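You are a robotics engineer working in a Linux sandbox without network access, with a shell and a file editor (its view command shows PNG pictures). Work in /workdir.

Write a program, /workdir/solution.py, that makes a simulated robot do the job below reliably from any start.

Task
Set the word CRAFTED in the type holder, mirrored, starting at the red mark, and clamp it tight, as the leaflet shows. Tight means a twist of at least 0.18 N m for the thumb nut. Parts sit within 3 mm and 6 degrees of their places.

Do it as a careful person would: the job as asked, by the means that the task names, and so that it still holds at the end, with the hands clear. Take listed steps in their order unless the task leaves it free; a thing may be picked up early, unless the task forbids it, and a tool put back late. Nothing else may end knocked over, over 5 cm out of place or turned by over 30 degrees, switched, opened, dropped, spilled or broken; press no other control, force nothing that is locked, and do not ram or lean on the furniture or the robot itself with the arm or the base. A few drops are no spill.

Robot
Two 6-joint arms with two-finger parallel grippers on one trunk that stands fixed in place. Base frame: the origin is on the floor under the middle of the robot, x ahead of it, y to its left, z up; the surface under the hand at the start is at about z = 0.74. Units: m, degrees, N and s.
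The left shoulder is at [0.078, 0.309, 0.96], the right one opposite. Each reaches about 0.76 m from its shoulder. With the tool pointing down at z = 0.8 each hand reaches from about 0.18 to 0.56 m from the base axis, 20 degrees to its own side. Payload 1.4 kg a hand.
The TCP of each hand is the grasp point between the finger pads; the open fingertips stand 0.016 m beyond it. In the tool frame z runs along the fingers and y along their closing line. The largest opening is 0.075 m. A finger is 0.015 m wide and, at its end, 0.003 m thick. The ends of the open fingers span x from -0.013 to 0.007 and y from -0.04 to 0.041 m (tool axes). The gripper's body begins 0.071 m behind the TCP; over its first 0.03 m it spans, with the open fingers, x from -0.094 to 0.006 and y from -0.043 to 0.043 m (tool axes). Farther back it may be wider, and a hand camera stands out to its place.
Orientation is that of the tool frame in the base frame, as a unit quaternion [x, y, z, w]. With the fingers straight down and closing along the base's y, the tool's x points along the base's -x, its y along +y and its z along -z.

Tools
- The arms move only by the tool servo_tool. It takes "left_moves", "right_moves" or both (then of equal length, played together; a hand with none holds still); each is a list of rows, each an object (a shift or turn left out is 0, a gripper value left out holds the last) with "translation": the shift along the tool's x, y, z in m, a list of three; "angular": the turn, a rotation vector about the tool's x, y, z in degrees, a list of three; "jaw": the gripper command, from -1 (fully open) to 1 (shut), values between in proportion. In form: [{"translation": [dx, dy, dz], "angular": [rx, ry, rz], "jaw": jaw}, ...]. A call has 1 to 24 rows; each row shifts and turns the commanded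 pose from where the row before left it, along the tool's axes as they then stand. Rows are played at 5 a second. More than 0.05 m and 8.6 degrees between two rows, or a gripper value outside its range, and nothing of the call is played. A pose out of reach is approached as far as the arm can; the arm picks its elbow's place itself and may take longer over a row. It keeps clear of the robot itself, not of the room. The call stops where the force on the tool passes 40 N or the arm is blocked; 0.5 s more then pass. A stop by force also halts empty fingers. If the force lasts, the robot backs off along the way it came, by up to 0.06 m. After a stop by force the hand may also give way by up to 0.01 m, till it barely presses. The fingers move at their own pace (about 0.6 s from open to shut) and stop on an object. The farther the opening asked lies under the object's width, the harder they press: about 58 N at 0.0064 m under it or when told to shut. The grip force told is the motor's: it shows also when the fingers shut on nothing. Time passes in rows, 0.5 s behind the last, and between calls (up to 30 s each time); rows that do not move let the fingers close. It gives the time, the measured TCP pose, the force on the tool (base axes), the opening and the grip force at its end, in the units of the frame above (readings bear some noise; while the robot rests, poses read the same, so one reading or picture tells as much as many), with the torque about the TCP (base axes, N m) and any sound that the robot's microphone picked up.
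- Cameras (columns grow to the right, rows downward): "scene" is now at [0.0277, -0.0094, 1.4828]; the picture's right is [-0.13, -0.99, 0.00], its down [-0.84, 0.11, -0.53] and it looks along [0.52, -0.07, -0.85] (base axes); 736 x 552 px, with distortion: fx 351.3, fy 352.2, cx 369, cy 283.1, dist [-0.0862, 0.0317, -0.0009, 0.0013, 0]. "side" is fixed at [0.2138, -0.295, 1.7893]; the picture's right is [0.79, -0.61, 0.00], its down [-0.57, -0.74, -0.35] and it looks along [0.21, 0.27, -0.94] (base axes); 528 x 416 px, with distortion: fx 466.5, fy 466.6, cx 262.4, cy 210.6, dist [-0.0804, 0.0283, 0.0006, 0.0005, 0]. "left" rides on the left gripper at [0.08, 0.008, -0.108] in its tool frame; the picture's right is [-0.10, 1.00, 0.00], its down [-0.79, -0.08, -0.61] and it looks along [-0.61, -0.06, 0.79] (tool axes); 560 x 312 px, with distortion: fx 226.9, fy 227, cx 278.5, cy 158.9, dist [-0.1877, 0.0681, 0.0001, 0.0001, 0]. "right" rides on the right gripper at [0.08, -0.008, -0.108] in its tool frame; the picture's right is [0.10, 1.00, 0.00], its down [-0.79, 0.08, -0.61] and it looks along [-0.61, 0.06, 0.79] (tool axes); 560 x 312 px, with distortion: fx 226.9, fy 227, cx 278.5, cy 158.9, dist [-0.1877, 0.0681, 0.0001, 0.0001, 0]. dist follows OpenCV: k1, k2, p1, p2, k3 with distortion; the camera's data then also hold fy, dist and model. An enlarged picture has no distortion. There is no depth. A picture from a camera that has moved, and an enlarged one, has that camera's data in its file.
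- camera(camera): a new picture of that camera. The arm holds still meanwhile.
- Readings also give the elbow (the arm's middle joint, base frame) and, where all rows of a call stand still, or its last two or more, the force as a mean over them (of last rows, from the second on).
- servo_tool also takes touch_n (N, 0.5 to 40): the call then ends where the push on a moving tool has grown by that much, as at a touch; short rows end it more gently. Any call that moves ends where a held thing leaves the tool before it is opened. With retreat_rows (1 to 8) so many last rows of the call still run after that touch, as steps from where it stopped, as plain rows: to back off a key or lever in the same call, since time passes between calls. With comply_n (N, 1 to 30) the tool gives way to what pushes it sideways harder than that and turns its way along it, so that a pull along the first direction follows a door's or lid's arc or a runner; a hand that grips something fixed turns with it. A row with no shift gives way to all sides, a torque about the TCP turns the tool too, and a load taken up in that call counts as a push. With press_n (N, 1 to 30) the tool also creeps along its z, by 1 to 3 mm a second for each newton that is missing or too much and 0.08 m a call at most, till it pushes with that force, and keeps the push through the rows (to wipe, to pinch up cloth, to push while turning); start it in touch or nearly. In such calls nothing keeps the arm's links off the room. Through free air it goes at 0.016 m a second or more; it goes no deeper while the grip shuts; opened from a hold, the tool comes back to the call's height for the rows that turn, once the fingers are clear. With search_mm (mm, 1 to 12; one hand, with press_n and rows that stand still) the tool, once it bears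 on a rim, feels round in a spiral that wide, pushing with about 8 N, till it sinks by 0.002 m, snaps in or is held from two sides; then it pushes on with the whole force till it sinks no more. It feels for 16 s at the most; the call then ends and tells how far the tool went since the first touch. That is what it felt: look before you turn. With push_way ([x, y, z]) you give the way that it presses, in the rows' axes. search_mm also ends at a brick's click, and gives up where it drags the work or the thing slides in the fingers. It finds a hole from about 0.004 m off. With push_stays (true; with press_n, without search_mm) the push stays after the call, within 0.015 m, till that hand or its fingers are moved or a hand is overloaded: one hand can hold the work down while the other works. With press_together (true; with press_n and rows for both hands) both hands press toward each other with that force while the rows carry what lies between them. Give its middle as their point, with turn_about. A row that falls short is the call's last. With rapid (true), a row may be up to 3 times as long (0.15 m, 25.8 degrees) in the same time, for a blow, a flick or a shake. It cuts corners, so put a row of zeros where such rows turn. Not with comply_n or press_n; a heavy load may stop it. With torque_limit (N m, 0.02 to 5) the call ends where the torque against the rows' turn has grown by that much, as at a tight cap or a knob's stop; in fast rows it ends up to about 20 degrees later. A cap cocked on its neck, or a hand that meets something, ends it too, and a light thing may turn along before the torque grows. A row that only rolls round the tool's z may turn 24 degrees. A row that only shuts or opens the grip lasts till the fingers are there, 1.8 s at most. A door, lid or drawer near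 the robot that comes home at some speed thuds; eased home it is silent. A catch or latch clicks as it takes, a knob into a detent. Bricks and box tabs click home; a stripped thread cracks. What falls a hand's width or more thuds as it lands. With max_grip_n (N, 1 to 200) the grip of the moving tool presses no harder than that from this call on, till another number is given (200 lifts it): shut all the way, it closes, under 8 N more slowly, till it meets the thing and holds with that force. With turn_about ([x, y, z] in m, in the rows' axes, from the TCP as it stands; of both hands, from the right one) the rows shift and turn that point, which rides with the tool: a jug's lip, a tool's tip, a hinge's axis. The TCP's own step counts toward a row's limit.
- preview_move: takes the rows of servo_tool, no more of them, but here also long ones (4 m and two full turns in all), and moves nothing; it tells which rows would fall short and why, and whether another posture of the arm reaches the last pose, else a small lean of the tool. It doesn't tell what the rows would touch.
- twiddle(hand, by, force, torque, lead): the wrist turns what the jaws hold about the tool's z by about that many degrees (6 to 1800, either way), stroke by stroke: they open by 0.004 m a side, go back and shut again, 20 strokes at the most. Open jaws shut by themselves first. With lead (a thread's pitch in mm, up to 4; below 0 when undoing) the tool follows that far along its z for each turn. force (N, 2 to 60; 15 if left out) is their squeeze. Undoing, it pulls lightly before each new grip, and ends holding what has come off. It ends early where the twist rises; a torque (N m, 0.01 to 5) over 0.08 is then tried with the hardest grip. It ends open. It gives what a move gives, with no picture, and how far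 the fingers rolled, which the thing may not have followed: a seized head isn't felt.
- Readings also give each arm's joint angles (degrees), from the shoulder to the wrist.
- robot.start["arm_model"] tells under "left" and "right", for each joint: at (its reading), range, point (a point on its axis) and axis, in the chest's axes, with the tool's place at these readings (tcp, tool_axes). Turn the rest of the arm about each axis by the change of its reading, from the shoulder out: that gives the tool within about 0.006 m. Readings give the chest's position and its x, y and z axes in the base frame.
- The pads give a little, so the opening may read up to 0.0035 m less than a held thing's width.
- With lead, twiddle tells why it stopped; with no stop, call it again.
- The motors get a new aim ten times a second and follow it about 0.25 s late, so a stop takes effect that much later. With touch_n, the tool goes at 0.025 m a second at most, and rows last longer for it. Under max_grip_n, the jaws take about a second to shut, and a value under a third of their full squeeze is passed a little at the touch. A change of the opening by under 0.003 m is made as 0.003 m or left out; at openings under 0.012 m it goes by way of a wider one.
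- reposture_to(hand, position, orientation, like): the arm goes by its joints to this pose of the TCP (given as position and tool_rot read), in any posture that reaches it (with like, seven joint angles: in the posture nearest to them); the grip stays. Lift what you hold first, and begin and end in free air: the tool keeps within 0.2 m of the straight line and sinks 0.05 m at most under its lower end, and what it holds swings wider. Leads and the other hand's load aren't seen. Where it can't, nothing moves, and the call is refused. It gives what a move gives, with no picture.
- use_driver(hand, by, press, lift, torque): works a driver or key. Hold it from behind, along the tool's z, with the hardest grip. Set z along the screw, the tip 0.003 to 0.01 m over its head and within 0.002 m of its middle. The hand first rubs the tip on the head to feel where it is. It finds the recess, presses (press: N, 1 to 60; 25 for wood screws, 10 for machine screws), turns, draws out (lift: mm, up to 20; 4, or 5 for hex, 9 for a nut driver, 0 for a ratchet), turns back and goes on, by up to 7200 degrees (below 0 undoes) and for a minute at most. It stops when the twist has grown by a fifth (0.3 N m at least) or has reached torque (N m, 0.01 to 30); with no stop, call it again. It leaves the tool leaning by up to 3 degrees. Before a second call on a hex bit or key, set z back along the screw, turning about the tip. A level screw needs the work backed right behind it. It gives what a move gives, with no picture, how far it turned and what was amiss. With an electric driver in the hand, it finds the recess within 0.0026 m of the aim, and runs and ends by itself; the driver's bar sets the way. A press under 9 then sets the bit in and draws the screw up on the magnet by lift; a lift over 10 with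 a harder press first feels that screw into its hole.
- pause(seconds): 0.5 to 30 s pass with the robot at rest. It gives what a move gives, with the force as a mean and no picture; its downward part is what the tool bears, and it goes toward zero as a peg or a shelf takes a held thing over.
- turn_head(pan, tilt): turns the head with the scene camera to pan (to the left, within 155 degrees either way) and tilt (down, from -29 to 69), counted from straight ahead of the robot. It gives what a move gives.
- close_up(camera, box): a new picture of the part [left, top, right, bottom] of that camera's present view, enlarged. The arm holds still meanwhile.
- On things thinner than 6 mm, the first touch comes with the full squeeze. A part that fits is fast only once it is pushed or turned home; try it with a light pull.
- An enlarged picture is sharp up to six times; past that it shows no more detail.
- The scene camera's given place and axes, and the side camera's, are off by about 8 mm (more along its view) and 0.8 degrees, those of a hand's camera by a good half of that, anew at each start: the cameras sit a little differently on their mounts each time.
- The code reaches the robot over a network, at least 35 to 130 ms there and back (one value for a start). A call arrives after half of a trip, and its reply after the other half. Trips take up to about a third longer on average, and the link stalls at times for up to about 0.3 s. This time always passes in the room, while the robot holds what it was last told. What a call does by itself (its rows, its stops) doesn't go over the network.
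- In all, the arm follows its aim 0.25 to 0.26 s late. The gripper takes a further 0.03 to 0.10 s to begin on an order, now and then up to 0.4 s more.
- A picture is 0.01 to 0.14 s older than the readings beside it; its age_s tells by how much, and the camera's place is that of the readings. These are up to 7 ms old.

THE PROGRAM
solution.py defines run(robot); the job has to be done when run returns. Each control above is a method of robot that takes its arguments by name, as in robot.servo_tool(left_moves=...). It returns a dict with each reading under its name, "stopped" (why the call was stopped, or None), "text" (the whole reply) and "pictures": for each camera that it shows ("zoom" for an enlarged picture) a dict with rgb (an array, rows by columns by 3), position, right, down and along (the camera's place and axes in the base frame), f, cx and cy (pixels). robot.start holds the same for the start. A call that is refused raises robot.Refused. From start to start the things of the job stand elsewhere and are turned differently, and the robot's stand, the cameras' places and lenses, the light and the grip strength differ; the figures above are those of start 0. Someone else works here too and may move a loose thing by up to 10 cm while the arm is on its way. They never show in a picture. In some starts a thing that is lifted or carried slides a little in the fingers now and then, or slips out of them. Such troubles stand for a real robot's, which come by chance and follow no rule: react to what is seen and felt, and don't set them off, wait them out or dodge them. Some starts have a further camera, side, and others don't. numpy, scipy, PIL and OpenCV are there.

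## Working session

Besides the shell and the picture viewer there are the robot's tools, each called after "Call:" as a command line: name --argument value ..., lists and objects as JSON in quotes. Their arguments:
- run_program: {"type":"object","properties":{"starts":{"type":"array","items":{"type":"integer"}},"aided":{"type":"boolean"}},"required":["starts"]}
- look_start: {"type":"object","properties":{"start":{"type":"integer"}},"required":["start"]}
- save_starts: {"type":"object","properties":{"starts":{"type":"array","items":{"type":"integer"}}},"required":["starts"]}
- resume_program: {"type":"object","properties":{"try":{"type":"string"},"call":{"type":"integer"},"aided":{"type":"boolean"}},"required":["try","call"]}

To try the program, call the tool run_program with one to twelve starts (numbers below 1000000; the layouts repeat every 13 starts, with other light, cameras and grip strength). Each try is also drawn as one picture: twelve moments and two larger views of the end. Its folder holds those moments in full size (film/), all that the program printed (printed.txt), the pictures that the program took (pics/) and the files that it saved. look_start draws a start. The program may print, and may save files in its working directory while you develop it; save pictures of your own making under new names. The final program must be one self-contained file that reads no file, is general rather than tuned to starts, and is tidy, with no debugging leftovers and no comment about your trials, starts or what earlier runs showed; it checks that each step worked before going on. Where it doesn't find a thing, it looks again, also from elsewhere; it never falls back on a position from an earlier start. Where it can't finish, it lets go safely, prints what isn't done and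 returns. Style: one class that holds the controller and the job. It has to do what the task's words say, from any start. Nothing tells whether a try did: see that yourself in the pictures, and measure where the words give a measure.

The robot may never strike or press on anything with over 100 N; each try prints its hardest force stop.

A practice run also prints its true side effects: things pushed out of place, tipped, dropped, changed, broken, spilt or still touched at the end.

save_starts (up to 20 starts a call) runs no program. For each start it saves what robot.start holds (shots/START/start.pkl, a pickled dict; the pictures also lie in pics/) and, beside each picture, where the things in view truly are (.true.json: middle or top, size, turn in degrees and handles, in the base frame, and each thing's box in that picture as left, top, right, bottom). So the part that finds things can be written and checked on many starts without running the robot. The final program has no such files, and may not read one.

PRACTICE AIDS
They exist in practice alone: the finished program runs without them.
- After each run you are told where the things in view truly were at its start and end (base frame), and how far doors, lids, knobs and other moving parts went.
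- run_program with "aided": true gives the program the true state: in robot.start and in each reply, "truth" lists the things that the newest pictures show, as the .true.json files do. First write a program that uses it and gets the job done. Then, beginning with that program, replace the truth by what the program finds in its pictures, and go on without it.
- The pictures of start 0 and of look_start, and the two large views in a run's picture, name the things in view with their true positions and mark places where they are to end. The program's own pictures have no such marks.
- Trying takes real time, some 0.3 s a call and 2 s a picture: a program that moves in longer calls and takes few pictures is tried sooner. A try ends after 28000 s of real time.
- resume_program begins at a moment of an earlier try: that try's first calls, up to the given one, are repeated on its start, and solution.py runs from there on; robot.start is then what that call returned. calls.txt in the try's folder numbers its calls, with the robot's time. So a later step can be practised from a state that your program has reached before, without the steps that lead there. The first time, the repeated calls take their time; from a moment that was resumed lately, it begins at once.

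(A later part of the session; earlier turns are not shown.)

View /workdir/pics/sc0.png

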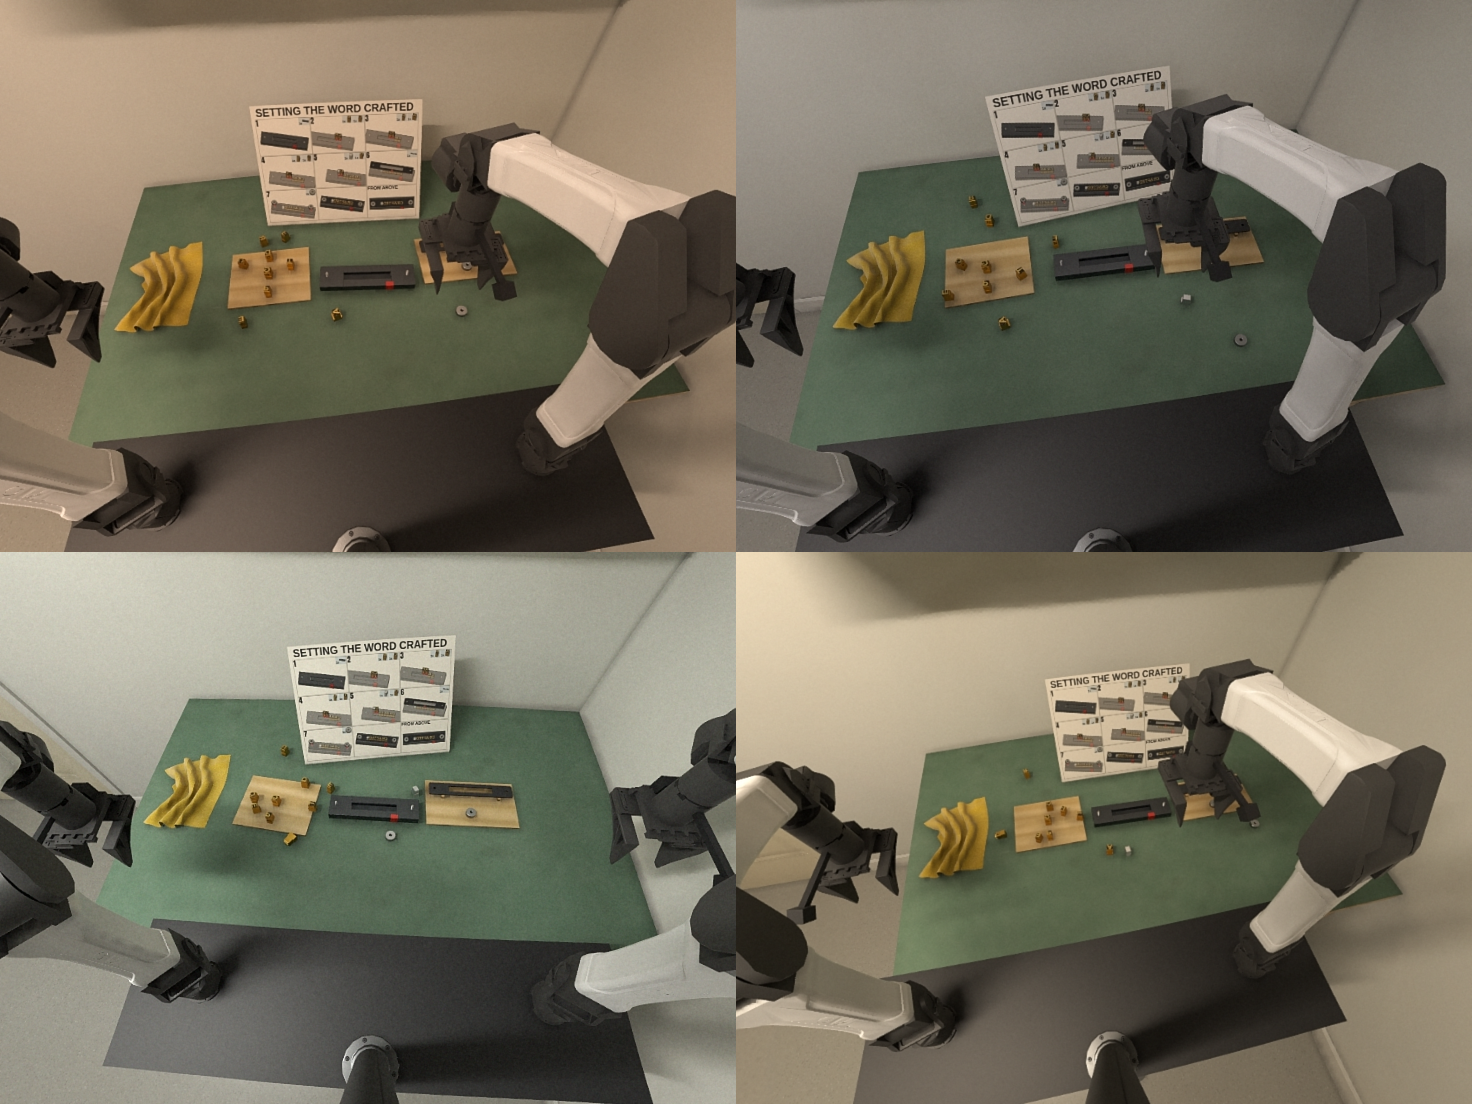

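View /workdir/pics/sc4.png

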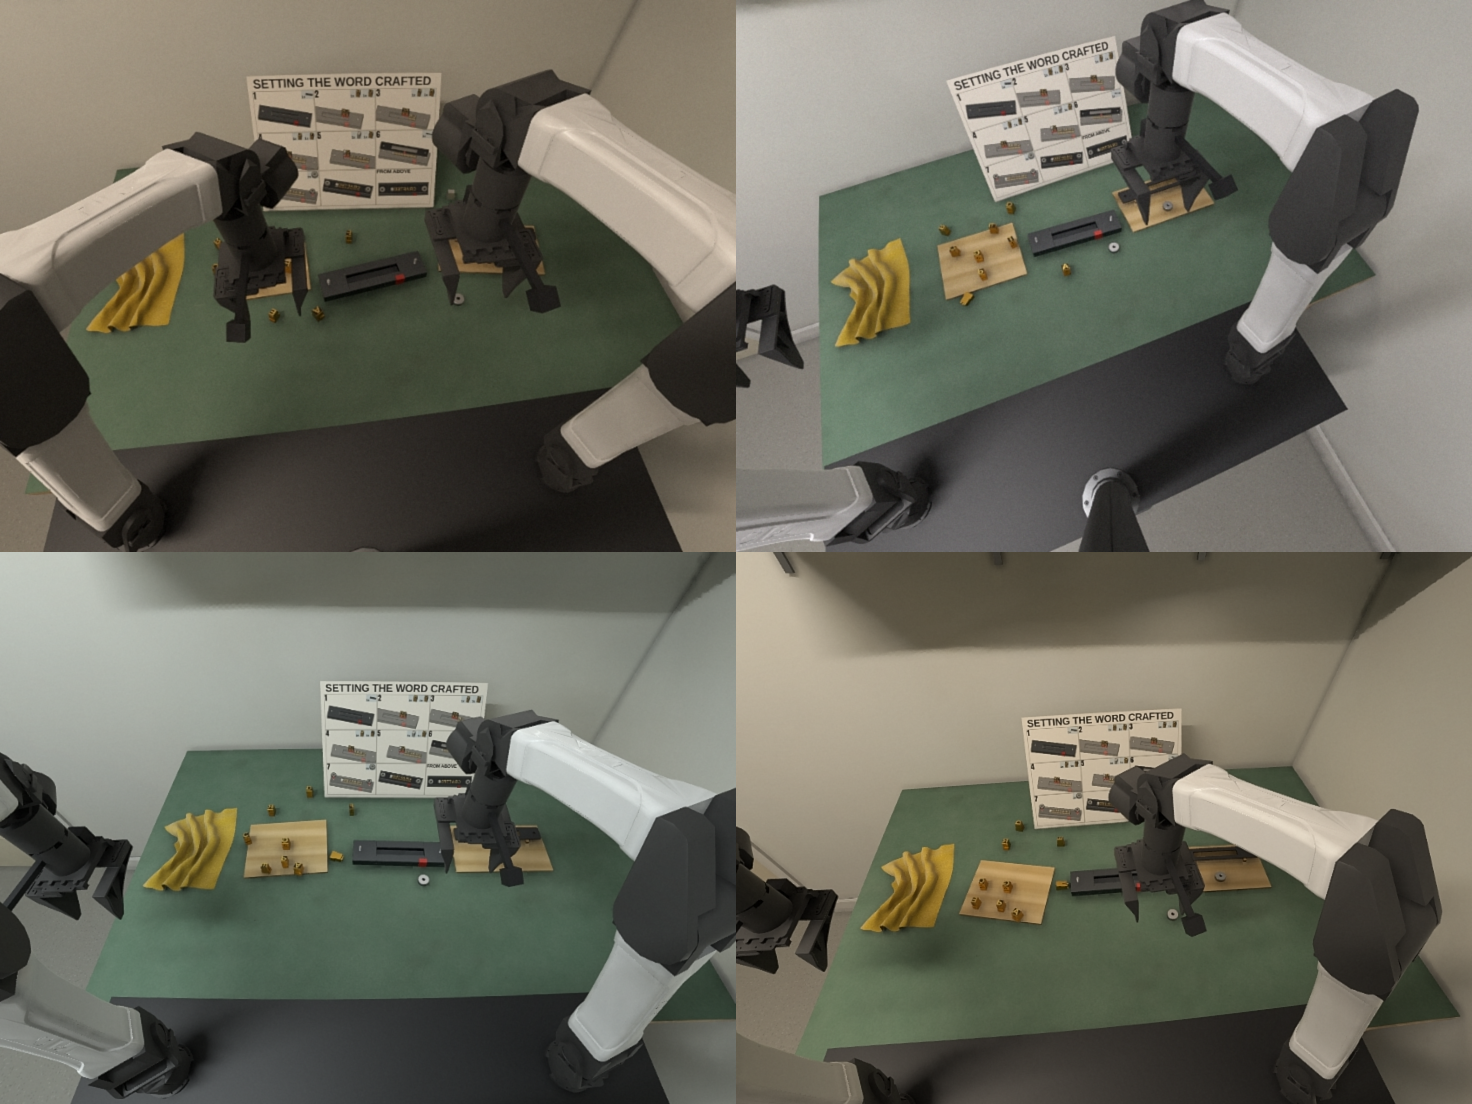

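View /workdir/pics/sc8.png

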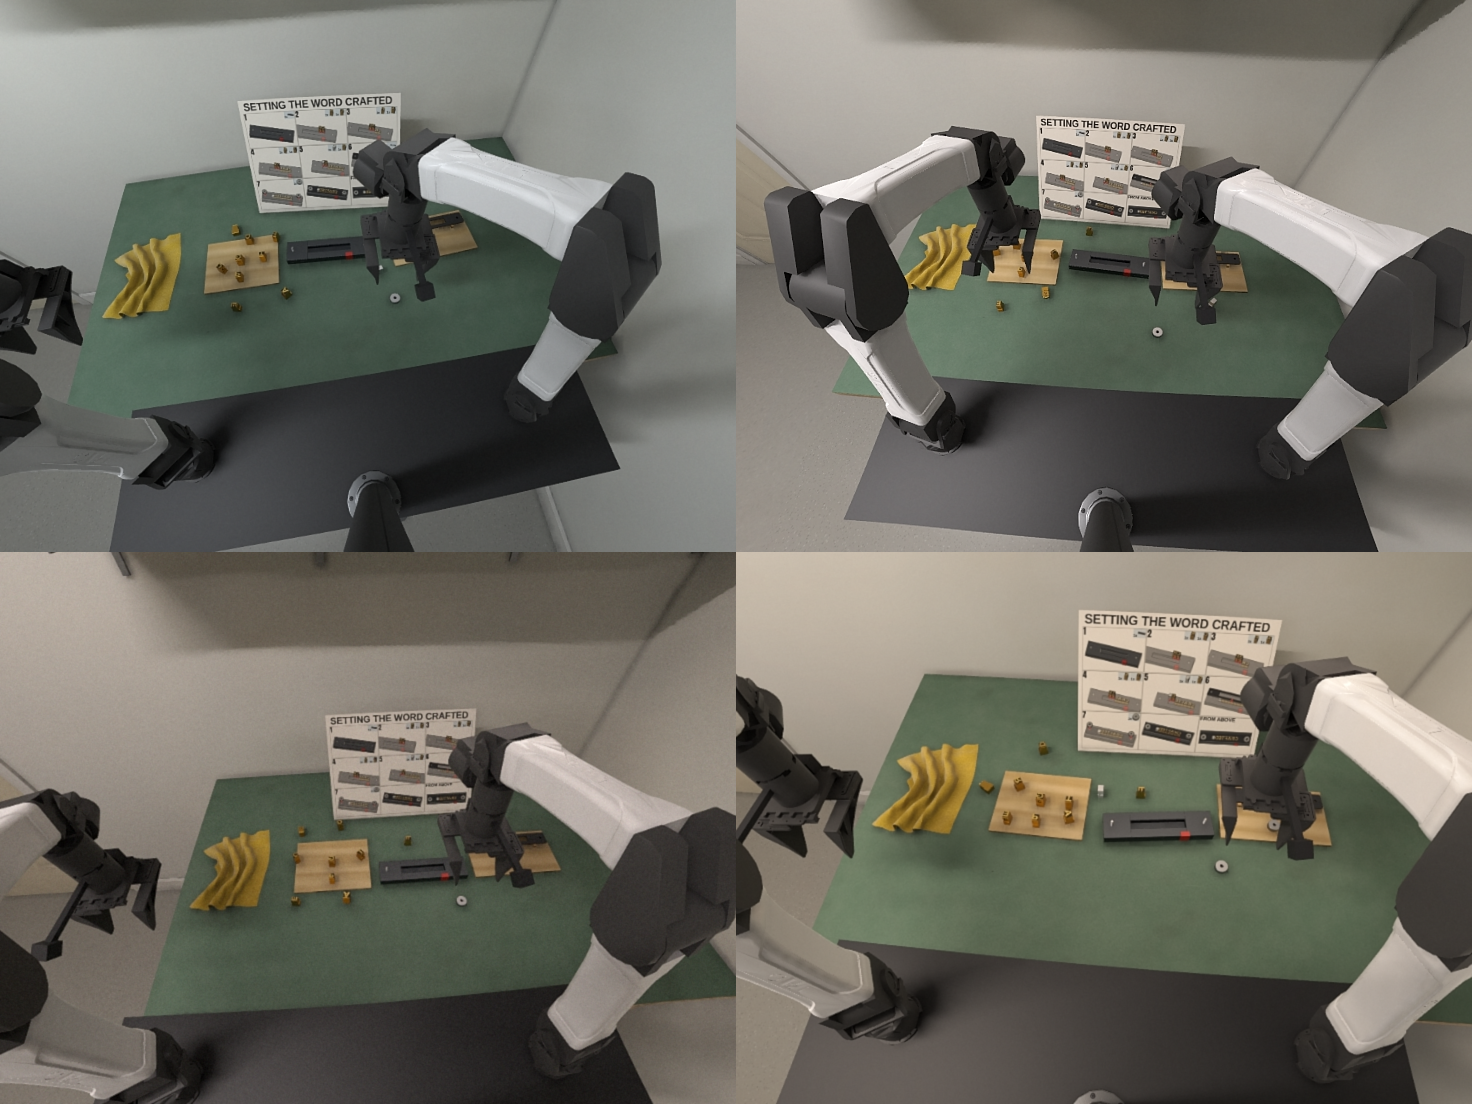

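```bash
cd /workdir; python3 -c "
import json,glob,pickle
for i in range(13):
    th={}
    L=[]
    for f in sorted(glob.glob(f'shots/{i}/pics/*.true.json')):
        for t in json.load(open(f))['things']:
            k=(t['name'],tuple(t['centre']))
            if k not in th: th[k]=t
    d=pickle.load(open(f'shots/{i}/start.pkl','rb'))
    print('---',i,list(d['pictures']),d['left_position'],d['right_position'],d['chest position'],d['head pan, tilt'])
    for k,t in sorted(th.items()):
        print('  ',t['name'],t['centre'],t.get('size'),t.get('yaw'),t.get('tilt'),t.get('foot_top_z'))
" | head -120
```

```text
--- 0 ['scene', 'right', 'left', 'side'] [0.2742, 0.4401, 0.9586] [0.3313, -0.2163, 0.9607] [0.0, -0.0001, 0.96] [-7.3, 58.2]
   blank spacer [0.657, -0.394, 0.752] [0.012, 0.02, 0.025] -180.0 0 [0.74, 0.765]
   brass letter a [0.408, 0.007, 0.755] [0.017, 0.02, 0.03] 15.0 0 [0.74, 0.77]
   brass letter c [0.577, 0.231, 0.761] [0.015, 0.02, 0.03] -21.0 0 [0.746, 0.776]
   brass letter d [0.593, 0.165, 0.761] [0.016, 0.02, 0.03] -85.0 0 [0.746, 0.776]
   brass letter e [0.415, 0.222, 0.755] [0.013, 0.02, 0.03] -82.0 0 [0.74, 0.77]
   brass letter f [0.655, 0.124, 0.755] [0.012, 0.02, 0.03] 46.0 0 [0.74, 0.77]
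   brass letter g [0.54, 0.165, 0.761] [0.016, 0.02, 0.03] -95.0 0 [0.746, 0.776]
   brass letter p [0.487, 0.165, 0.761] [0.013, 0.02, 0.03] 88.0 0 [0.746, 0.776]
   brass letter r [0.648, 0.182, 0.755] [0.015, 0.02, 0.03] -161.0 0 [0.74, 0.77]
   brass letter t [0.56, 0.11, 0.761] [0.014, 0.02, 0.03] 84.0 0 [0.746, 0.776]
   clamp plate [0.575, -0.335, 0.756] [0.224, 0.038, 0.004] -90.0 0 [0.754, 0.758]
   clamp plate board [0.54, -0.335, 0.747] [0.24, 0.14, 0.014] -90.0 0 [0.74, 0.754]
   thumb nut [0.384, -0.284, 0.745] [0.026, 0.026, 0.011] -113.0 0 [0.74, 0.751]
   thumb nut [0.505, -0.33, 0.751] [0.026, 0.026, 0.011] 90.0 0 [0.746, 0.757]
   type holder [0.501, -0.076, 0.758] [0.23, 0.062, 0.036] -95.0 0 [0.74, 0.776]
   yellow duster [0.541, 0.434, 0.75] None None None None
--- 1 ['scene', 'right', 'left', 'side'] [0.2669, 0.4592, 0.9838] [0.3494, -0.1849, 0.9609] [-0.0, -0.0001, 0.96] [-7.5, 58.9]
   blank spacer [0.393, -0.243, 0.752] [0.012, 0.02, 0.025] 161.0 0 [0.74, 0.765]
   brass letter a [0.39, 0.151, 0.755] [0.017, 0.02, 0.03] 16.0 0 [0.74, 0.77]
   brass letter c [0.551, 0.249, 0.761] [0.015, 0.02, 0.03] -28.0 0 [0.746, 0.776]
   brass letter d [0.676, 0.186, 0.755] [0.016, 0.02, 0.03] -99.0 0 [0.74, 0.77]
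   brass letter e [0.472, 0.274, 0.761] [0.013, 0.02, 0.03] -179.0 0 [0.746, 0.776]
   brass letter f [0.588, 0.027, 0.755] [0.012, 0.02, 0.03] -92.0 0 [0.74, 0.77]
   brass letter g [0.535, 0.189, 0.761] [0.016, 0.02, 0.03] -91.0 0 [0.746, 0.776]
   brass letter p [0.483, 0.186, 0.761] [0.013, 0.02, 0.03] 92.0 0 [0.746, 0.776]
   brass letter r [0.746, 0.23, 0.755] [0.015, 0.02, 0.03] 95.0 0 [0.74, 0.77]
   brass letter t [0.506, 0.11, 0.761] [0.014, 0.02, 0.03] 32.0 0 [0.746, 0.776]
   clamp plate [0.574, -0.335, 0.756] [0.224, 0.038, 0.004] -90.0 0 [0.754, 0.758]
   clamp plate board [0.539, -0.335, 0.747] [0.24, 0.14, 0.014] -90.0 0 [0.74, 0.754]
   thumb nut [0.286, -0.336, 0.745] [0.026, 0.026, 0.011] -81.0 0 [0.74, 0.751]
   thumb nut [0.504, -0.33, 0.751] [0.026, 0.026, 0.011] 90.0 0 [0.746, 0.757]
   type holder [0.515, -0.08, 0.758] [0.23, 0.062, 0.036] -90.0 0 [0.74, 0.776]
   yellow duster [0.541, 0.434, 0.75] None None None None
--- 2 ['scene', 'right', 'left', 'side'] [0.2354, 0.4895, 0.9588] [0.281, -0.433, 0.981] [0.0, -0.0, 0.96] [3.4, 61.4]
   blank spacer [0.566, -0.086, 0.752] [0.012, 0.02, 0.025] -63.0 0 [0.74, 0.765]
   brass letter a [0.404, 0.225, 0.748] [0.017, 0.02, 0.03] -109.0 90 [0.74, 0.757]
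   brass letter c [0.519, 0.34, 0.761] [0.015, 0.02, 0.03] -93.0 0 [0.746, 0.776]
   brass letter d [0.573, 0.21, 0.761] [0.016, 0.02, 0.03] 172.0 0 [0.746, 0.776]
   brass letter e [0.485, 0.327, 0.761] [0.013, 0.02, 0.03] 22.0 0 [0.746, 0.776]
   brass letter f [0.563, 0.14, 0.755] [0.012, 0.02, 0.03] 61.0 0 [0.74, 0.77]
   brass letter g [0.512, 0.278, 0.761] [0.016, 0.02, 0.03] -102.0 0 [0.746, 0.776]
   brass letter p [0.459, 0.285, 0.761] [0.013, 0.02, 0.03] 81.0 0 [0.746, 0.776]
   brass letter r [0.691, 0.289, 0.755] [0.015, 0.02, 0.03] -115.0 0 [0.74, 0.77]
   brass letter t [0.498, 0.18, 0.761] [0.014, 0.02, 0.03] -8.0 0 [0.746, 0.776]
   clamp plate [0.575, -0.235, 0.756] [0.224, 0.038, 0.004] -90.0 0 [0.754, 0.758]
   clamp plate board [0.54, -0.235, 0.747] [0.24, 0.14, 0.014] -90.0 0 [0.74, 0.754]
   thumb nut [0.43, -0.024, 0.745] [0.026, 0.026, 0.011] 42.0 0 [0.74, 0.751]
   thumb nut [0.505, -0.23, 0.751] [0.026, 0.026, 0.011] 90.0 0 [0.746, 0.757]
   type holder [0.503, 0.021, 0.758] [0.23, 0.062, 0.036] -91.0 0 [0.74, 0.776]
   yellow duster [0.541, 0.534, 0.75] None None None None
--- 3 ['scene', 'right', 'left', 'side'] [0.2985, 0.3963, 0.9578] [0.3134, -0.2423, 1.0085] [0.0, 0.0, 0.96] [-11.2, 58.8]
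   blank spacer [0.399, -0.138, 0.752] [0.012, 0.02, 0.025] 95.0 0 [0.74, 0.765]
   brass letter a [0.413, -0.091, 0.755] [0.017, 0.02, 0.03] 79.0 0 [0.74, 0.77]
   brass letter c [0.523, 0.205, 0.749] [0.015, 0.02, 0.03] 2.0 98 [0.737, 0.761]
   brass letter d [0.587, 0.056, 0.761] [0.016, 0.02, 0.03] 4.0 0 [0.746, 0.776]
   brass letter e [0.485, 0.095, 0.761] [0.013, 0.02, 0.03] -120.0 0 [0.746, 0.776]
   brass letter f [0.562, 0.016, 0.761] [0.012, 0.02, 0.03] -119.0 0 [0.746, 0.776]
   brass letter p [0.487, 0.065, 0.761] [0.013, 0.02, 0.03] 89.0 0 [0.746, 0.776]
   brass letter r [0.738, 0.117, 0.755] [0.015, 0.02, 0.03] 106.0 0 [0.74, 0.77]
   brass letter t [0.534, -0.028, 0.761] [0.014, 0.02, 0.03] -14.0 0 [0.746, 0.776]
   clamp plate [0.575, -0.436, 0.756] [0.224, 0.038, 0.004] -89.0 0 [0.754, 0.758]
   clamp plate board [0.54, -0.437, 0.747] [0.24, 0.14, 0.014] -89.0 0 [0.74, 0.754]
   thumb nut [0.416, -0.527, 0.745] [0.026, 0.026, 0.011] 121.0 0 [0.74, 0.751]
   thumb nut [0.505, -0.432, 0.751] [0.026, 0.026, 0.011] 91.0 0 [0.746, 0.757]
   type holder [0.524, -0.179, 0.758] [0.23, 0.062, 0.036] -91.0 0 [0.74, 0.776]
   yellow duster [0.541, 0.334, 0.75] None None None None
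--- 4 ['scene', 'right', 'left', 'side'] [0.3181, 0.0964, 0.9621] [0.2753, -0.1893, 1.0251] [-0.0, 0.0, 0.96] [-6.9, 57.5]
   blank spacer [0.707, -0.307, 0.752] [0.012, 0.02, 0.025] 170.0 0 [0.74, 0.765]
   brass letter a [0.412, 0.043, 0.755] [0.017, 0.02, 0.03] 125.0 0 [0.74, 0.77]
   brass letter c [0.542, 0.257, 0.761] [0.015, 0.02, 0.03] 5.0 0 [0.746, 0.776]
   brass letter d [0.653, 0.156, 0.748] [0.016, 0.02, 0.03] 146.0 90 [0.74, 0.756]
   brass letter e [0.419, 0.133, 0.755] [0.013, 0.02, 0.03] -124.0 0 [0.74, 0.77]
   brass letter f [0.603, -0.04, 0.755] [0.012, 0.02, 0.03] -104.0 0 [0.74, 0.77]
   brass letter g [0.552, 0.16, 0.761] [0.016, 0.02, 0.03] -91.0 0 [0.746, 0.776]
   brass letter p [0.499, 0.157, 0.761] [0.013, 0.02, 0.03] 92.0 0 [0.746, 0.776]
   brass letter r [0.611, 0.257, 0.761] [0.015, 0.02, 0.03] 131.0 0 [0.746, 0.776]
   brass letter t [0.531, 0.102, 0.761] [0.014, 0.02, 0.03] 159.0 0 [0.746, 0.776]
   clamp plate [0.575, -0.365, 0.756] [0.224, 0.038, 0.004] -99.0 0 [0.754, 0.758]
   clamp plate board [0.541, -0.36, 0.747] [0.24, 0.14, 0.014] -99.0 0 [0.74, 0.754]
   letter board [0.552, 0.16, 0.743] [0.2, 0.16, 0.006] -87.0 0 [0.74, 0.746]
   thumb nut [0.414, -0.254, 0.745] [0.026, 0.026, 0.011] 33.0 0 [0.74, 0.751]
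   thumb nut [0.507, -0.349, 0.751] [0.026, 0.026, 0.011] 81.0 0 [0.746, 0.757]
   type holder [0.491, -0.081, 0.758] [0.23, 0.062, 0.036] -81.0 0 [0.74, 0.776]
--- 5 ['scene', 'right', 'left', 'side'] [0.2932, 0.4126, 0.9918] [0.3142, -0.2403, 1.0253] [-0.0, 0.0, 0.96] [-21.1, 64.1]
   blank spacer [0.712, -0.459, 0.752] [0.012, 0.02, 0.025] 90.0 0 [0.74, 0.765]
   brass letter a [0.421, -0.073, 0.755] [0.017, 0.02, 0.03] -94.0 0 [0.74, 0.77]
   brass letter c [0.569, 0.169, 0.761] [0.015, 0.02, 0.03] 167.0 0 [0.746, 0.776]
   brass letter d [0.65, 0.005, 0.755] [0.016, 0.02, 0.03] 57.0 0 [0.74, 0.77]
   brass letter e [0.437, 0.169, 0.746] [0.013, 0.02, 0.03] -5.0 90 [0.74, 0.753]
   brass letter f [0.598, 0.062, 0.761] [0.012, 0.02, 0.03] -22.0 0 [0.746, 0.776]
   brass letter g [0.532, 0.115, 0.761] [0.016, 0.02, 0.03] -96.0 0 [0.746, 0.776]
   brass letter p [0.479, 0.116, 0.761] [0.013, 0.02, 0.03] 87.0 0 [0.746, 0.776]
   brass letter r [0.648, 0.185, 0.755] [0.015, 0.02, 0.03] 142.0 0 [0.74, 0.77]
   brass letter t [0.541, 0.028, 0.761] [0.014, 0.02, 0.03] -80.0 0 [0.746, 0.776]
   clamp plate [0.572, -0.387, 0.756] [0.224, 0.038, 0.004] -89.0 0 [0.754, 0.758]
   clamp plate board [0.537, -0.387, 0.747] [0.24, 0.14, 0.014] -89.0 0 [0.74, 0.754]
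   thumb nut [0.439, -0.204, 0.745] [0.026, 0.026, 0.011] 155.0 0 [0.74, 0.751]
   thumb nut [0.502, -0.383, 0.751] [0.026, 0.026, 0.011] 91.0 0 [0.746, 0.757]
   type holder [0.512, -0.127, 0.758] [0.23, 0.062, 0.036] -93.0 0 [0.74, 0.776]
   yellow duster [0.541, 0.384, 0.75] None None None None
--- 6 ['scene', 'right', 'left', 'side'] [0.2691, 0.4523, 0.9567] [0.3533, -0.1772, 0.961] [-0.0001, 0.0001, 0.96] [-0.7, 53.3]
   blank spacer [0.647, -0.258, 0.752] [0.012, 0.02, 0.025] -128.0 0 [0.74, 0.765]
   brass letter a [0.474, 0.161, 0.761] [0.017, 0.02, 0.03] 75.0 0 [0.746, 0.776]
   brass letter c [0.563, 0.3, 0.761] [0.015, 0.02, 0.03] 112.0 0 [0.746, 0.776]
   brass letter d [0.727, 0.156, 0.755] [0.016, 0.02, 0.03] 89.0 0 [0.74, 0.77]
   brass letter e [0.475, 0.239, 0.761] [0.013, 0.02, 0.03] -8.0 0 [0.746, 0.776]
   brass letter f [0.66, 0.039, 0.755] [0.012, 0.02, 0.03] -86.0 0 [0.74, 0.77]
   brass letter g [0.546, 0.199, 0.761] [0.016, 0.02, 0.03] -90.0 0 [0.746, 0.776]
   brass letter p [0.493, 0.195, 0.761] [0.013, 0.02, 0.03] 93.0 0 [0.746, 0.776]
   brass letter r [0.661, 0.253, 0.755] [0.015, 0.02, 0.03] -94.0 0 [0.74, 0.77]
   brass letter t [0.514, 0.072, 0.747] [0.014, 0.02, 0.03] -155.0 90 [0.74, 0.754]
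   clamp plate [0.575, -0.335, 0.756] [0.224, 0.038, 0.004] -90.0 0 [0.754, 0.758]
   clamp plate board [0.54, -0.335, 0.747] [0.24, 0.14, 0.014] -90.0 0 [0.74, 0.754]
   thumb nut [0.448, -0.133, 0.745] [0.026, 0.026, 0.011] 18.0 0 [0.74, 0.751]
   thumb nut [0.505, -0.33, 0.751] [0.026, 0.026, 0.011] 90.0 0 [0.746, 0.757]
   type holder [0.519, -0.082, 0.758] [0.23, 0.062, 0.036] -92.0 0 [0.74, 0.776]
   yellow duster [0.541, 0.434, 0.75] None None None None
--- 7 ['scene', 'right', 'left', 'side'] [0.2664, 0.4544, 0.9596] [0.3094, -0.1187, 0.9623] [0.0001, 0.0, 0.9601] [-5.5, 49.5]
   blank spacer [0.668, -0.253, 0.752] [0.012, 0.02, 0.025] -176.0 0 [0.74, 0.765]Exception ignored on flushing sys.stdout:
BrokenPipeError: [Errno 32] Broken pipe
```

```bash
cd /workdir; cat > tru.py <<'E'
import json,glob,pickle
def things(i):
    th={}
    for f in sorted(glob.glob(f'/workdir/shots/{i}/pics/*.true.json')):
        for t in json.load(open(f))['things']:
            k=(t['name'],tuple(t['centre']))
            if k not in th: th[k]=t
    return [t for k,t in sorted(th.items())]
if __name__=='__main__':
  for i in range(7,13):
    d=pickle.load(open(f'shots/{i}/start.pkl','rb'))
    print('---',i,list(d['pictures']))
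    print('; '.join(f"{t['name'].replace('brass letter ','')} {t['centre']} y{t.get('yaw')} t{t.get('tilt')}" for t in things(i) if 'duster' not in t['name']))
E
python3 tru.py
cat > solution.py <<'E'
import numpy as np, cv2
def run(robot):
    r=robot.turn_head(pan=3.0,tilt=45)
    print(r['text'])
    r=robot.camera(camera='scene')
    print(r['text'])
    p=r['pictures']['scene']
    def proj(P):
        d=np.array(P)-p['position']; x=d@p['right']/(d@p['along']); y=d@p['down']/(d@p['along'])
        return p['cx']+p['f']*x,p['cy']+p['f']*y
    u,v=proj([0.74,0.03,0.87])
    print(u,v)
    r=robot.close_up(camera='scene',box=[int(u-90),int(v-75),int(u+90),int(v+75)])
    print(r['text'], {k:v for k,v in r['pictures']['zoom'].items() if k!='rgb'}, r['pictures']['zoom']['rgb'].shape)
    for du in (-45,45):
        for dv in (-35,35):
            r=robot.close_up(camera='scene',box=[int(u+du-50),int(v+dv-40),int(u+du+50),int(v+dv+40)])
            print({k:v for k,v in r['pictures']['zoom'].items() if k!='rgb'}, r['pictures']['zoom']['rgb'].shape)
    for P in ([0.503,0.021,0.76],[0.54,-0.235,0.75],[0.52,0.26,0.76]):
        u,v=proj(P)
        r=robot.close_up(camera='scene',box=[int(u-61),int(v-46),int(u+61),int(v+46)])
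E
```

```text
--- 7 ['scene', 'right', 'left', 'side']
blank spacer [0.668, -0.253, 0.752] y-176.0 t0; a [0.437, 0.16, 0.761] y-122.0 t0; c [0.528, 0.25, 0.761] y-97.0 t0; d [0.719, 0.174, 0.755] y164.0 t0; e [0.476, 0.261, 0.761] y-106.0 t0; f [0.651, 0.059, 0.755] y175.0 t0; g [0.516, 0.189, 0.761] y-106.0 t0; p [0.464, 0.2, 0.761] y77.0 t0; r [0.655, 0.205, 0.755] y-101.0 t0; t [0.514, 0.057, 0.749] y-174.0 t98; clamp plate [0.572, -0.346, 0.756] y-92.0 t0; clamp plate board [0.537, -0.345, 0.747] y-92.0 t0; thumb nut [0.412, -0.198, 0.745] y-27.0 t0; thumb nut [0.502, -0.339, 0.751] y88.0 t0; type holder [0.515, -0.08, 0.758] y-90.0 t0
--- 8 ['scene', 'right', 'left', 'side']
blank spacer [0.45, -0.101, 0.752] y-166.0 t0; a [0.422, 0.146, 0.755] y36.0 t0; c [0.521, 0.315, 0.761] y-39.0 t0; d [0.603, 0.241, 0.761] y-1.0 t0; e [0.403, 0.274, 0.755] y-11.0 t0; f [0.6, 0.166, 0.761] y-113.0 t0; g [0.54, 0.265, 0.761] y-94.0 t0; p [0.487, 0.265, 0.761] y89.0 t0; r [0.654, 0.285, 0.748] y-173.0 t90; t [0.54, 0.203, 0.761] y89.0 t0; clamp plate [0.574, -0.257, 0.756] y-85.0 t0; clamp plate board [0.539, -0.26, 0.747] y-85.0 t0; thumb nut [0.365, -0.126, 0.745] y-15.0 t0; thumb nut [0.504, -0.258, 0.751] y95.0 t0; type holder [0.536, 0.023, 0.758] y-94.0 t0
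--- 9 ['scene', 'right', 'left', 'side']
blank spacer [0.428, -0.262, 0.752] y44.0 t0; a [0.433, 0.191, 0.749] y103.0 t98; c [0.56, 0.361, 0.761] y-160.0 t0; d [0.597, 0.269, 0.761] y-85.0 t0; e [0.383, 0.306, 0.755] y-84.0 t0; f [0.657, 0.091, 0.755] y-5.0 t0; g [0.544, 0.269, 0.761] y-94.0 t0; p [0.491, 0.269, 0.761] y89.0 t0; r [0.587, 0.305, 0.761] y-1.0 t0; t [0.558, 0.184, 0.761] y-137.0 t0; clamp plate [0.576, -0.25, 0.756] y-89.0 t0; clamp plate board [0.541, -0.251, 0.747] y-89.0 t0; letter board [0.544, 0.269, 0.743] y-90.0 t0; thumb nut [0.337, -0.111, 0.745] y-145.0 t0; thumb nut [0.506, -0.246, 0.751] y91.0 t0; type holder [0.54, 0.021, 0.758] y-95.0 t0
--- 10 ['scene', 'right', 'left', 'side']
blank spacer [0.637, -0.295, 0.752] y-154.0 t0; a [0.432, 0.029, 0.755] y78.0 t0; c [0.559, 0.162, 0.761] y116.0 t0; d [0.67, 0.041, 0.755] y103.0 t0; e [0.43, 0.157, 0.755] y171.0 t0; f [0.596, -0.149, 0.755] y-6.0 t0; g [0.54, 0.065, 0.761] y-94.0 t0; p [0.487, 0.065, 0.761] y89.0 t0; r [0.661, 0.156, 0.749] y-80.0 t98; t [0.556, -0.013, 0.761] y-50.0 t0; clamp plate [0.575, -0.435, 0.756] y-90.0 t0; clamp plate board [0.54, -0.435, 0.747] y-90.0 t0; thumb nut [0.403, -0.258, 0.745] y-64.0 t0; thumb nut [0.505, -0.43, 0.751] y90.0 t0; type holder [0.497, -0.175, 0.758] y-90.0 t0
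--- 11 ['scene', 'right', 'left', 'side']
blank spacer [0.56, 0.047, 0.752] y92.0 t0; a [0.483, 0.109, 0.761] y-159.0 t0; c [0.553, 0.305, 0.747] y80.0 t90; d [0.67, 0.194, 0.755] y-157.0 t0; e [0.47, 0.238, 0.761] y-96.0 t0; f [0.562, -0.041, 0.755] y2.0 t0; g [0.521, 0.174, 0.761] y-96.0 t0; p [0.468, 0.176, 0.761] y87.0 t0; r [0.557, 0.229, 0.761] y34.0 t0; t [0.519, 0.112, 0.761] y87.0 t0; clamp plate [0.575, -0.335, 0.756] y-90.0 t0; clamp plate board [0.54, -0.335, 0.747] y-90.0 t0; thumb nut [0.4, -0.211, 0.745] y131.0 t0; thumb nut [0.505, -0.33, 0.751] y90.0 t0; type holder [0.48, -0.08, 0.758] y-83.0 t0
--- 12 ['scene', 'right', 'left', 'side']
blank spacer [0.416, -0.138, 0.752] y15.0 t0; a [0.498, 0.07, 0.761] y109.0 t0; c [0.538, 0.257, 0.761] y75.0 t0; d [0.691, 0.203, 0.755] y6.0 t0; e [0.474, 0.26, 0.761] y80.0 t0; f [0.64, -0.01, 0.755] y-89.0 t0; p [0.477, 0.164, 0.761] y92.0 t0; r [0.699, 0.245, 0.755] y-3.0 t0; t [0.533, 0.105, 0.761] y92.0 t0; clamp plate [0.571, -0.348, 0.756] y-85.0 t0; clamp plate board [0.536, -0.351, 0.747] y-85.0 t0; thumb nut [0.458, -0.382, 0.749] y155.0 t15; thumb nut [0.501, -0.349, 0.751] y95.0 t0; type holder [0.505, -0.083, 0.758] y-91.0 t0
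```

Call:
run_program --starts '[2]'

```text
start 2: the program ran to its end; ended at 2 s after 10 calls; force stops 0; side effects: none; picture: runs/002_start2/film.png
truly, at the start (base frame, m): type holder middle [0.503, 0.021, 0.758], turned -91.0 degrees; brass letter c middle [0.519, 0.34, 0.761], turned -93.0 degrees; brass letter r middle [0.691, 0.289, 0.755], turned -115.0 degrees; brass letter a middle [0.404, 0.225, 0.748], turned -109.0 degrees; brass letter f middle [0.563, 0.14, 0.755], turned 61.0 degrees; brass letter t middle [0.498, 0.18, 0.761], turned -8.0 degrees; brass letter e middle [0.485, 0.327, 0.761], turned 22.0 degrees; brass letter d middle [0.573, 0.21, 0.761], turned 172.0 degrees; blank spacer middle [0.566, -0.086, 0.752], turned -63.0 degrees; clamp plate middle [0.575, -0.235, 0.756], turned -90.0 degrees; thumb nut middle [0.505, -0.23, 0.751], turned 90.0 degrees; thumb nut middle [0.43, -0.024, 0.745], turned 42.0 degrees; brass letter p middle [0.459, 0.285, 0.761], turned 81.0 degrees; yellow duster middle [0.541, 0.534, 0.75], its own corners [[0.682, 0.457, 0.741], [0.616, 0.642, 0.741], [0.437, 0.636, 0.743], [0.431, 0.46, 0.741]], 58% lying open; brass letter g middle [0.512, 0.278, 0.761], turned -102.0 degrees; clamp plate board middle [0.54, -0.235, 0.747], turned -90.0 degrees
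truly, at the end (base frame, m): type holder middle [0.503, 0.021, 0.758], turned -91.0 degrees; brass letter c middle [0.519, 0.34, 0.761], turned -93.0 degrees; brass letter r middle [0.691, 0.289, 0.755], turned -115.0 degrees; brass letter a middle [0.404, 0.225, 0.748], turned -109.0 degrees; brass letter f middle [0.563, 0.14, 0.755], turned 61.0 degrees; brass letter t middle [0.498, 0.18, 0.761], turned -8.0 degrees; brass letter e middle [0.485, 0.327, 0.761], turned 22.0 degrees; brass letter d middle [0.573, 0.21, 0.761], turned 172.0 degrees; blank spacer middle [0.566, -0.086, 0.752], turned -63.0 degrees; clamp plate middle [0.575, -0.235, 0.756], turned -90.0 degrees; thumb nut middle [0.505, -0.23, 0.751], turned 90.0 degrees; thumb nut middle [0.43, -0.024, 0.745], turned 42.0 degrees; brass letter p middle [0.459, 0.285, 0.761], turned 81.0 degrees; yellow duster middle [0.541, 0.534, 0.75], its own corners [[0.682, 0.457, 0.741], [0.616, 0.642, 0.741], [0.437, 0.636, 0.743], [0.431, 0.46, 0.741]], 58% lying open; brass letter g middle [0.512, 0.278, 0.761], turned -102.0 degrees; clamp plate board middle [0.54, -0.235, 0.747], turned -90.0 degrees
t: 1.3
left_position: [0.2355, 0.4895, 0.9588]
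left_tool_rot: [-0.007, 1.0, -0.002, -0.016]
left_ft_force: [0.6, 0.2, 1.0]
left_torque: [0.02, 0.01, 0.03]
left_gripper_width: 0.075
left_gripper_force: 0.1
left_joint angles: [-40.3, 5.6, 0.0, 103.9, 72.0, 91.0, -39.4]
left_elbow: [0.095, 0.3292, 1.223]
right_position: [0.2808, -0.4331, 0.981]
right_tool_rot: [0.007, 1.0, -0.002, -0.011]
right_ft_force: [-0.1, 0.2, 0.4]
right_torque: [0.0, 0.0, 0.02]
right_gripper_width: 0.075
right_gripper_force: 0.0
right_joint angles: [-26.4, 6.3, 0.0, 98.0, 76.8, 90.8, -25.6]
right_elbow: [0.1042, -0.3219, 1.2219]
chest position: [0.0, -0.0, 0.96]
chest axes: [[1.0, 0.0, 0.0], [0.0, 1.0, 0.0], [0.0, 0.0, 1.0]]
head pan, tilt: [3.1, 45.0]
taken
373.2254713237322 266.3784741699552
3.64 times; it has an f, cx and cy of its own {'position': array([0.0426, 0.0047, 1.5016]), 'right': array([ 0.0533, -0.9986,  0.    ]), 'down': array([-0.7063, -0.0377, -0.7069]), 'along': array([ 0.7059,  0.0377, -0.7073]), 'f': 1213.3, 'cx': 353.4, 'cy': 338.1, 'age_s': 0.037} (550, 736, 3)
{'position': array([0.0426, 0.0047, 1.5016]), 'right': array([ 0.0533, -0.9986,  0.    ]), 'down': array([-0.7063, -0.0377, -0.7069]), 'along': array([ 0.7059,  0.0377, -0.7073]), 'f': 2267.7, 'cx': 650.9, 'cy': 632.5, 'age_s': 0.038} (550, 736, 3)
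{'position': array([0.0426, 0.0047, 1.5016]), 'right': array([ 0.0533, -0.9986,  0.    ]), 'down': array([-0.7063, -0.0377, -0.7069]), 'along': array([ 0.7059,  0.0377, -0.7073]), 'f': 2280.0, 'cx': 651.2, 'cy': 151.4, 'age_s': 0.028} (550, 736, 3)
{'position': array([0.0426, 0.0047, 1.5016]), 'right': array([ 0.0533, -0.9986,  0.    ]), 'down': array([-0.7063, -0.0377, -0.7069]), 'along': array([ 0.7059,  0.0377, -0.7073]), 'f': 2270.1, 'cx': 30.7, 'cy': 632.6, 'age_s': 0.038} (550, 736, 3)
{'position': array([0.0426, 0.0047, 1.5016]), 'right': array([ 0.0533, -0.9986,  0.    ]), 'down': array([-0.7063, -0.0377, -0.7069]), 'along': array([ 0.7059,  0.0377, -0.7073]), 'f': 2280.0, 'cx': 30.1, 'cy': 151.4, 'age_s': 0.039} (550, 736, 3)
```

```bash
cd /workdir; ls runs/002_start2 runs/002_start2/pics; cat runs/002_start2/calls.txt
```

```text
runs/002_start2:
calls.txt
film
film.png
pics
printed.txt
solution.py

runs/002_start2/pics:
000_left.json
000_left.png
000_right.json
000_right.png
000_scene.json
000_scene.png
000_side.json
000_side.png
002_scene.json
002_scene.png
003_zoom.json
003_zoom.png
004_zoom.json
004_zoom.png
005_zoom.json
005_zoom.png
006_zoom.json
006_zoom.png
007_zoom.json
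007_zoom.png
008_zoom.json
008_zoom.png
009_zoom.json
009_zoom.png
010_zoom.json
010_zoom.png
1 1.3 s turn_head
2 1.4 s camera
3 1.5 s close_up
4 1.6 s close_up
5 1.7 s close_up
6 1.8 s close_up
7 1.9 s close_up
8 2.0 s close_up
9 2.1 s close_up
10 2.2 s close_up
```

```bash
cd /workdir; cat > mont.py <<'E'
import sys
from PIL import Image, ImageDraw
def mont(files,out,cols=2,scale=1.0,label=True):
    ims=[Image.open(f).convert('RGB') for f in files]
    ims=[im.resize((int(im.width*scale),int(im.height*scale)),Image.LANCZOS) if scale!=1 else im for im in ims]
    W=max(i.width for i in ims);H=max(i.height for i in ims)
    rows=(len(ims)+cols-1)//cols
    m=Image.new('RGB',(W*cols,H*rows))
    for j,im in enumerate(ims):
        if label: ImageDraw.Draw(im).text((3,3),files[j].split('/')[-1],fill=(255,0,255))
        m.paste(im,((j%cols)*W,(j//cols)*H))
    m.save(out)
if __name__=='__main__':
    mont(sys.argv[4:],sys.argv[1],int(sys.argv[2]),float(sys.argv[3]))
E
P=runs/002_start2/pics; python3 mont.py pics/m.png 2 1 $P/004_zoom.png $P/006_zoom.png $P/005_zoom.png $P/007_zoom.png; python3 mont.py pics/m2.png 2 1 $P/003_zoom.png $P/008_zoom.png $P/009_zoom.png $P/010_zoom.png
```

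```text
(no output)
```

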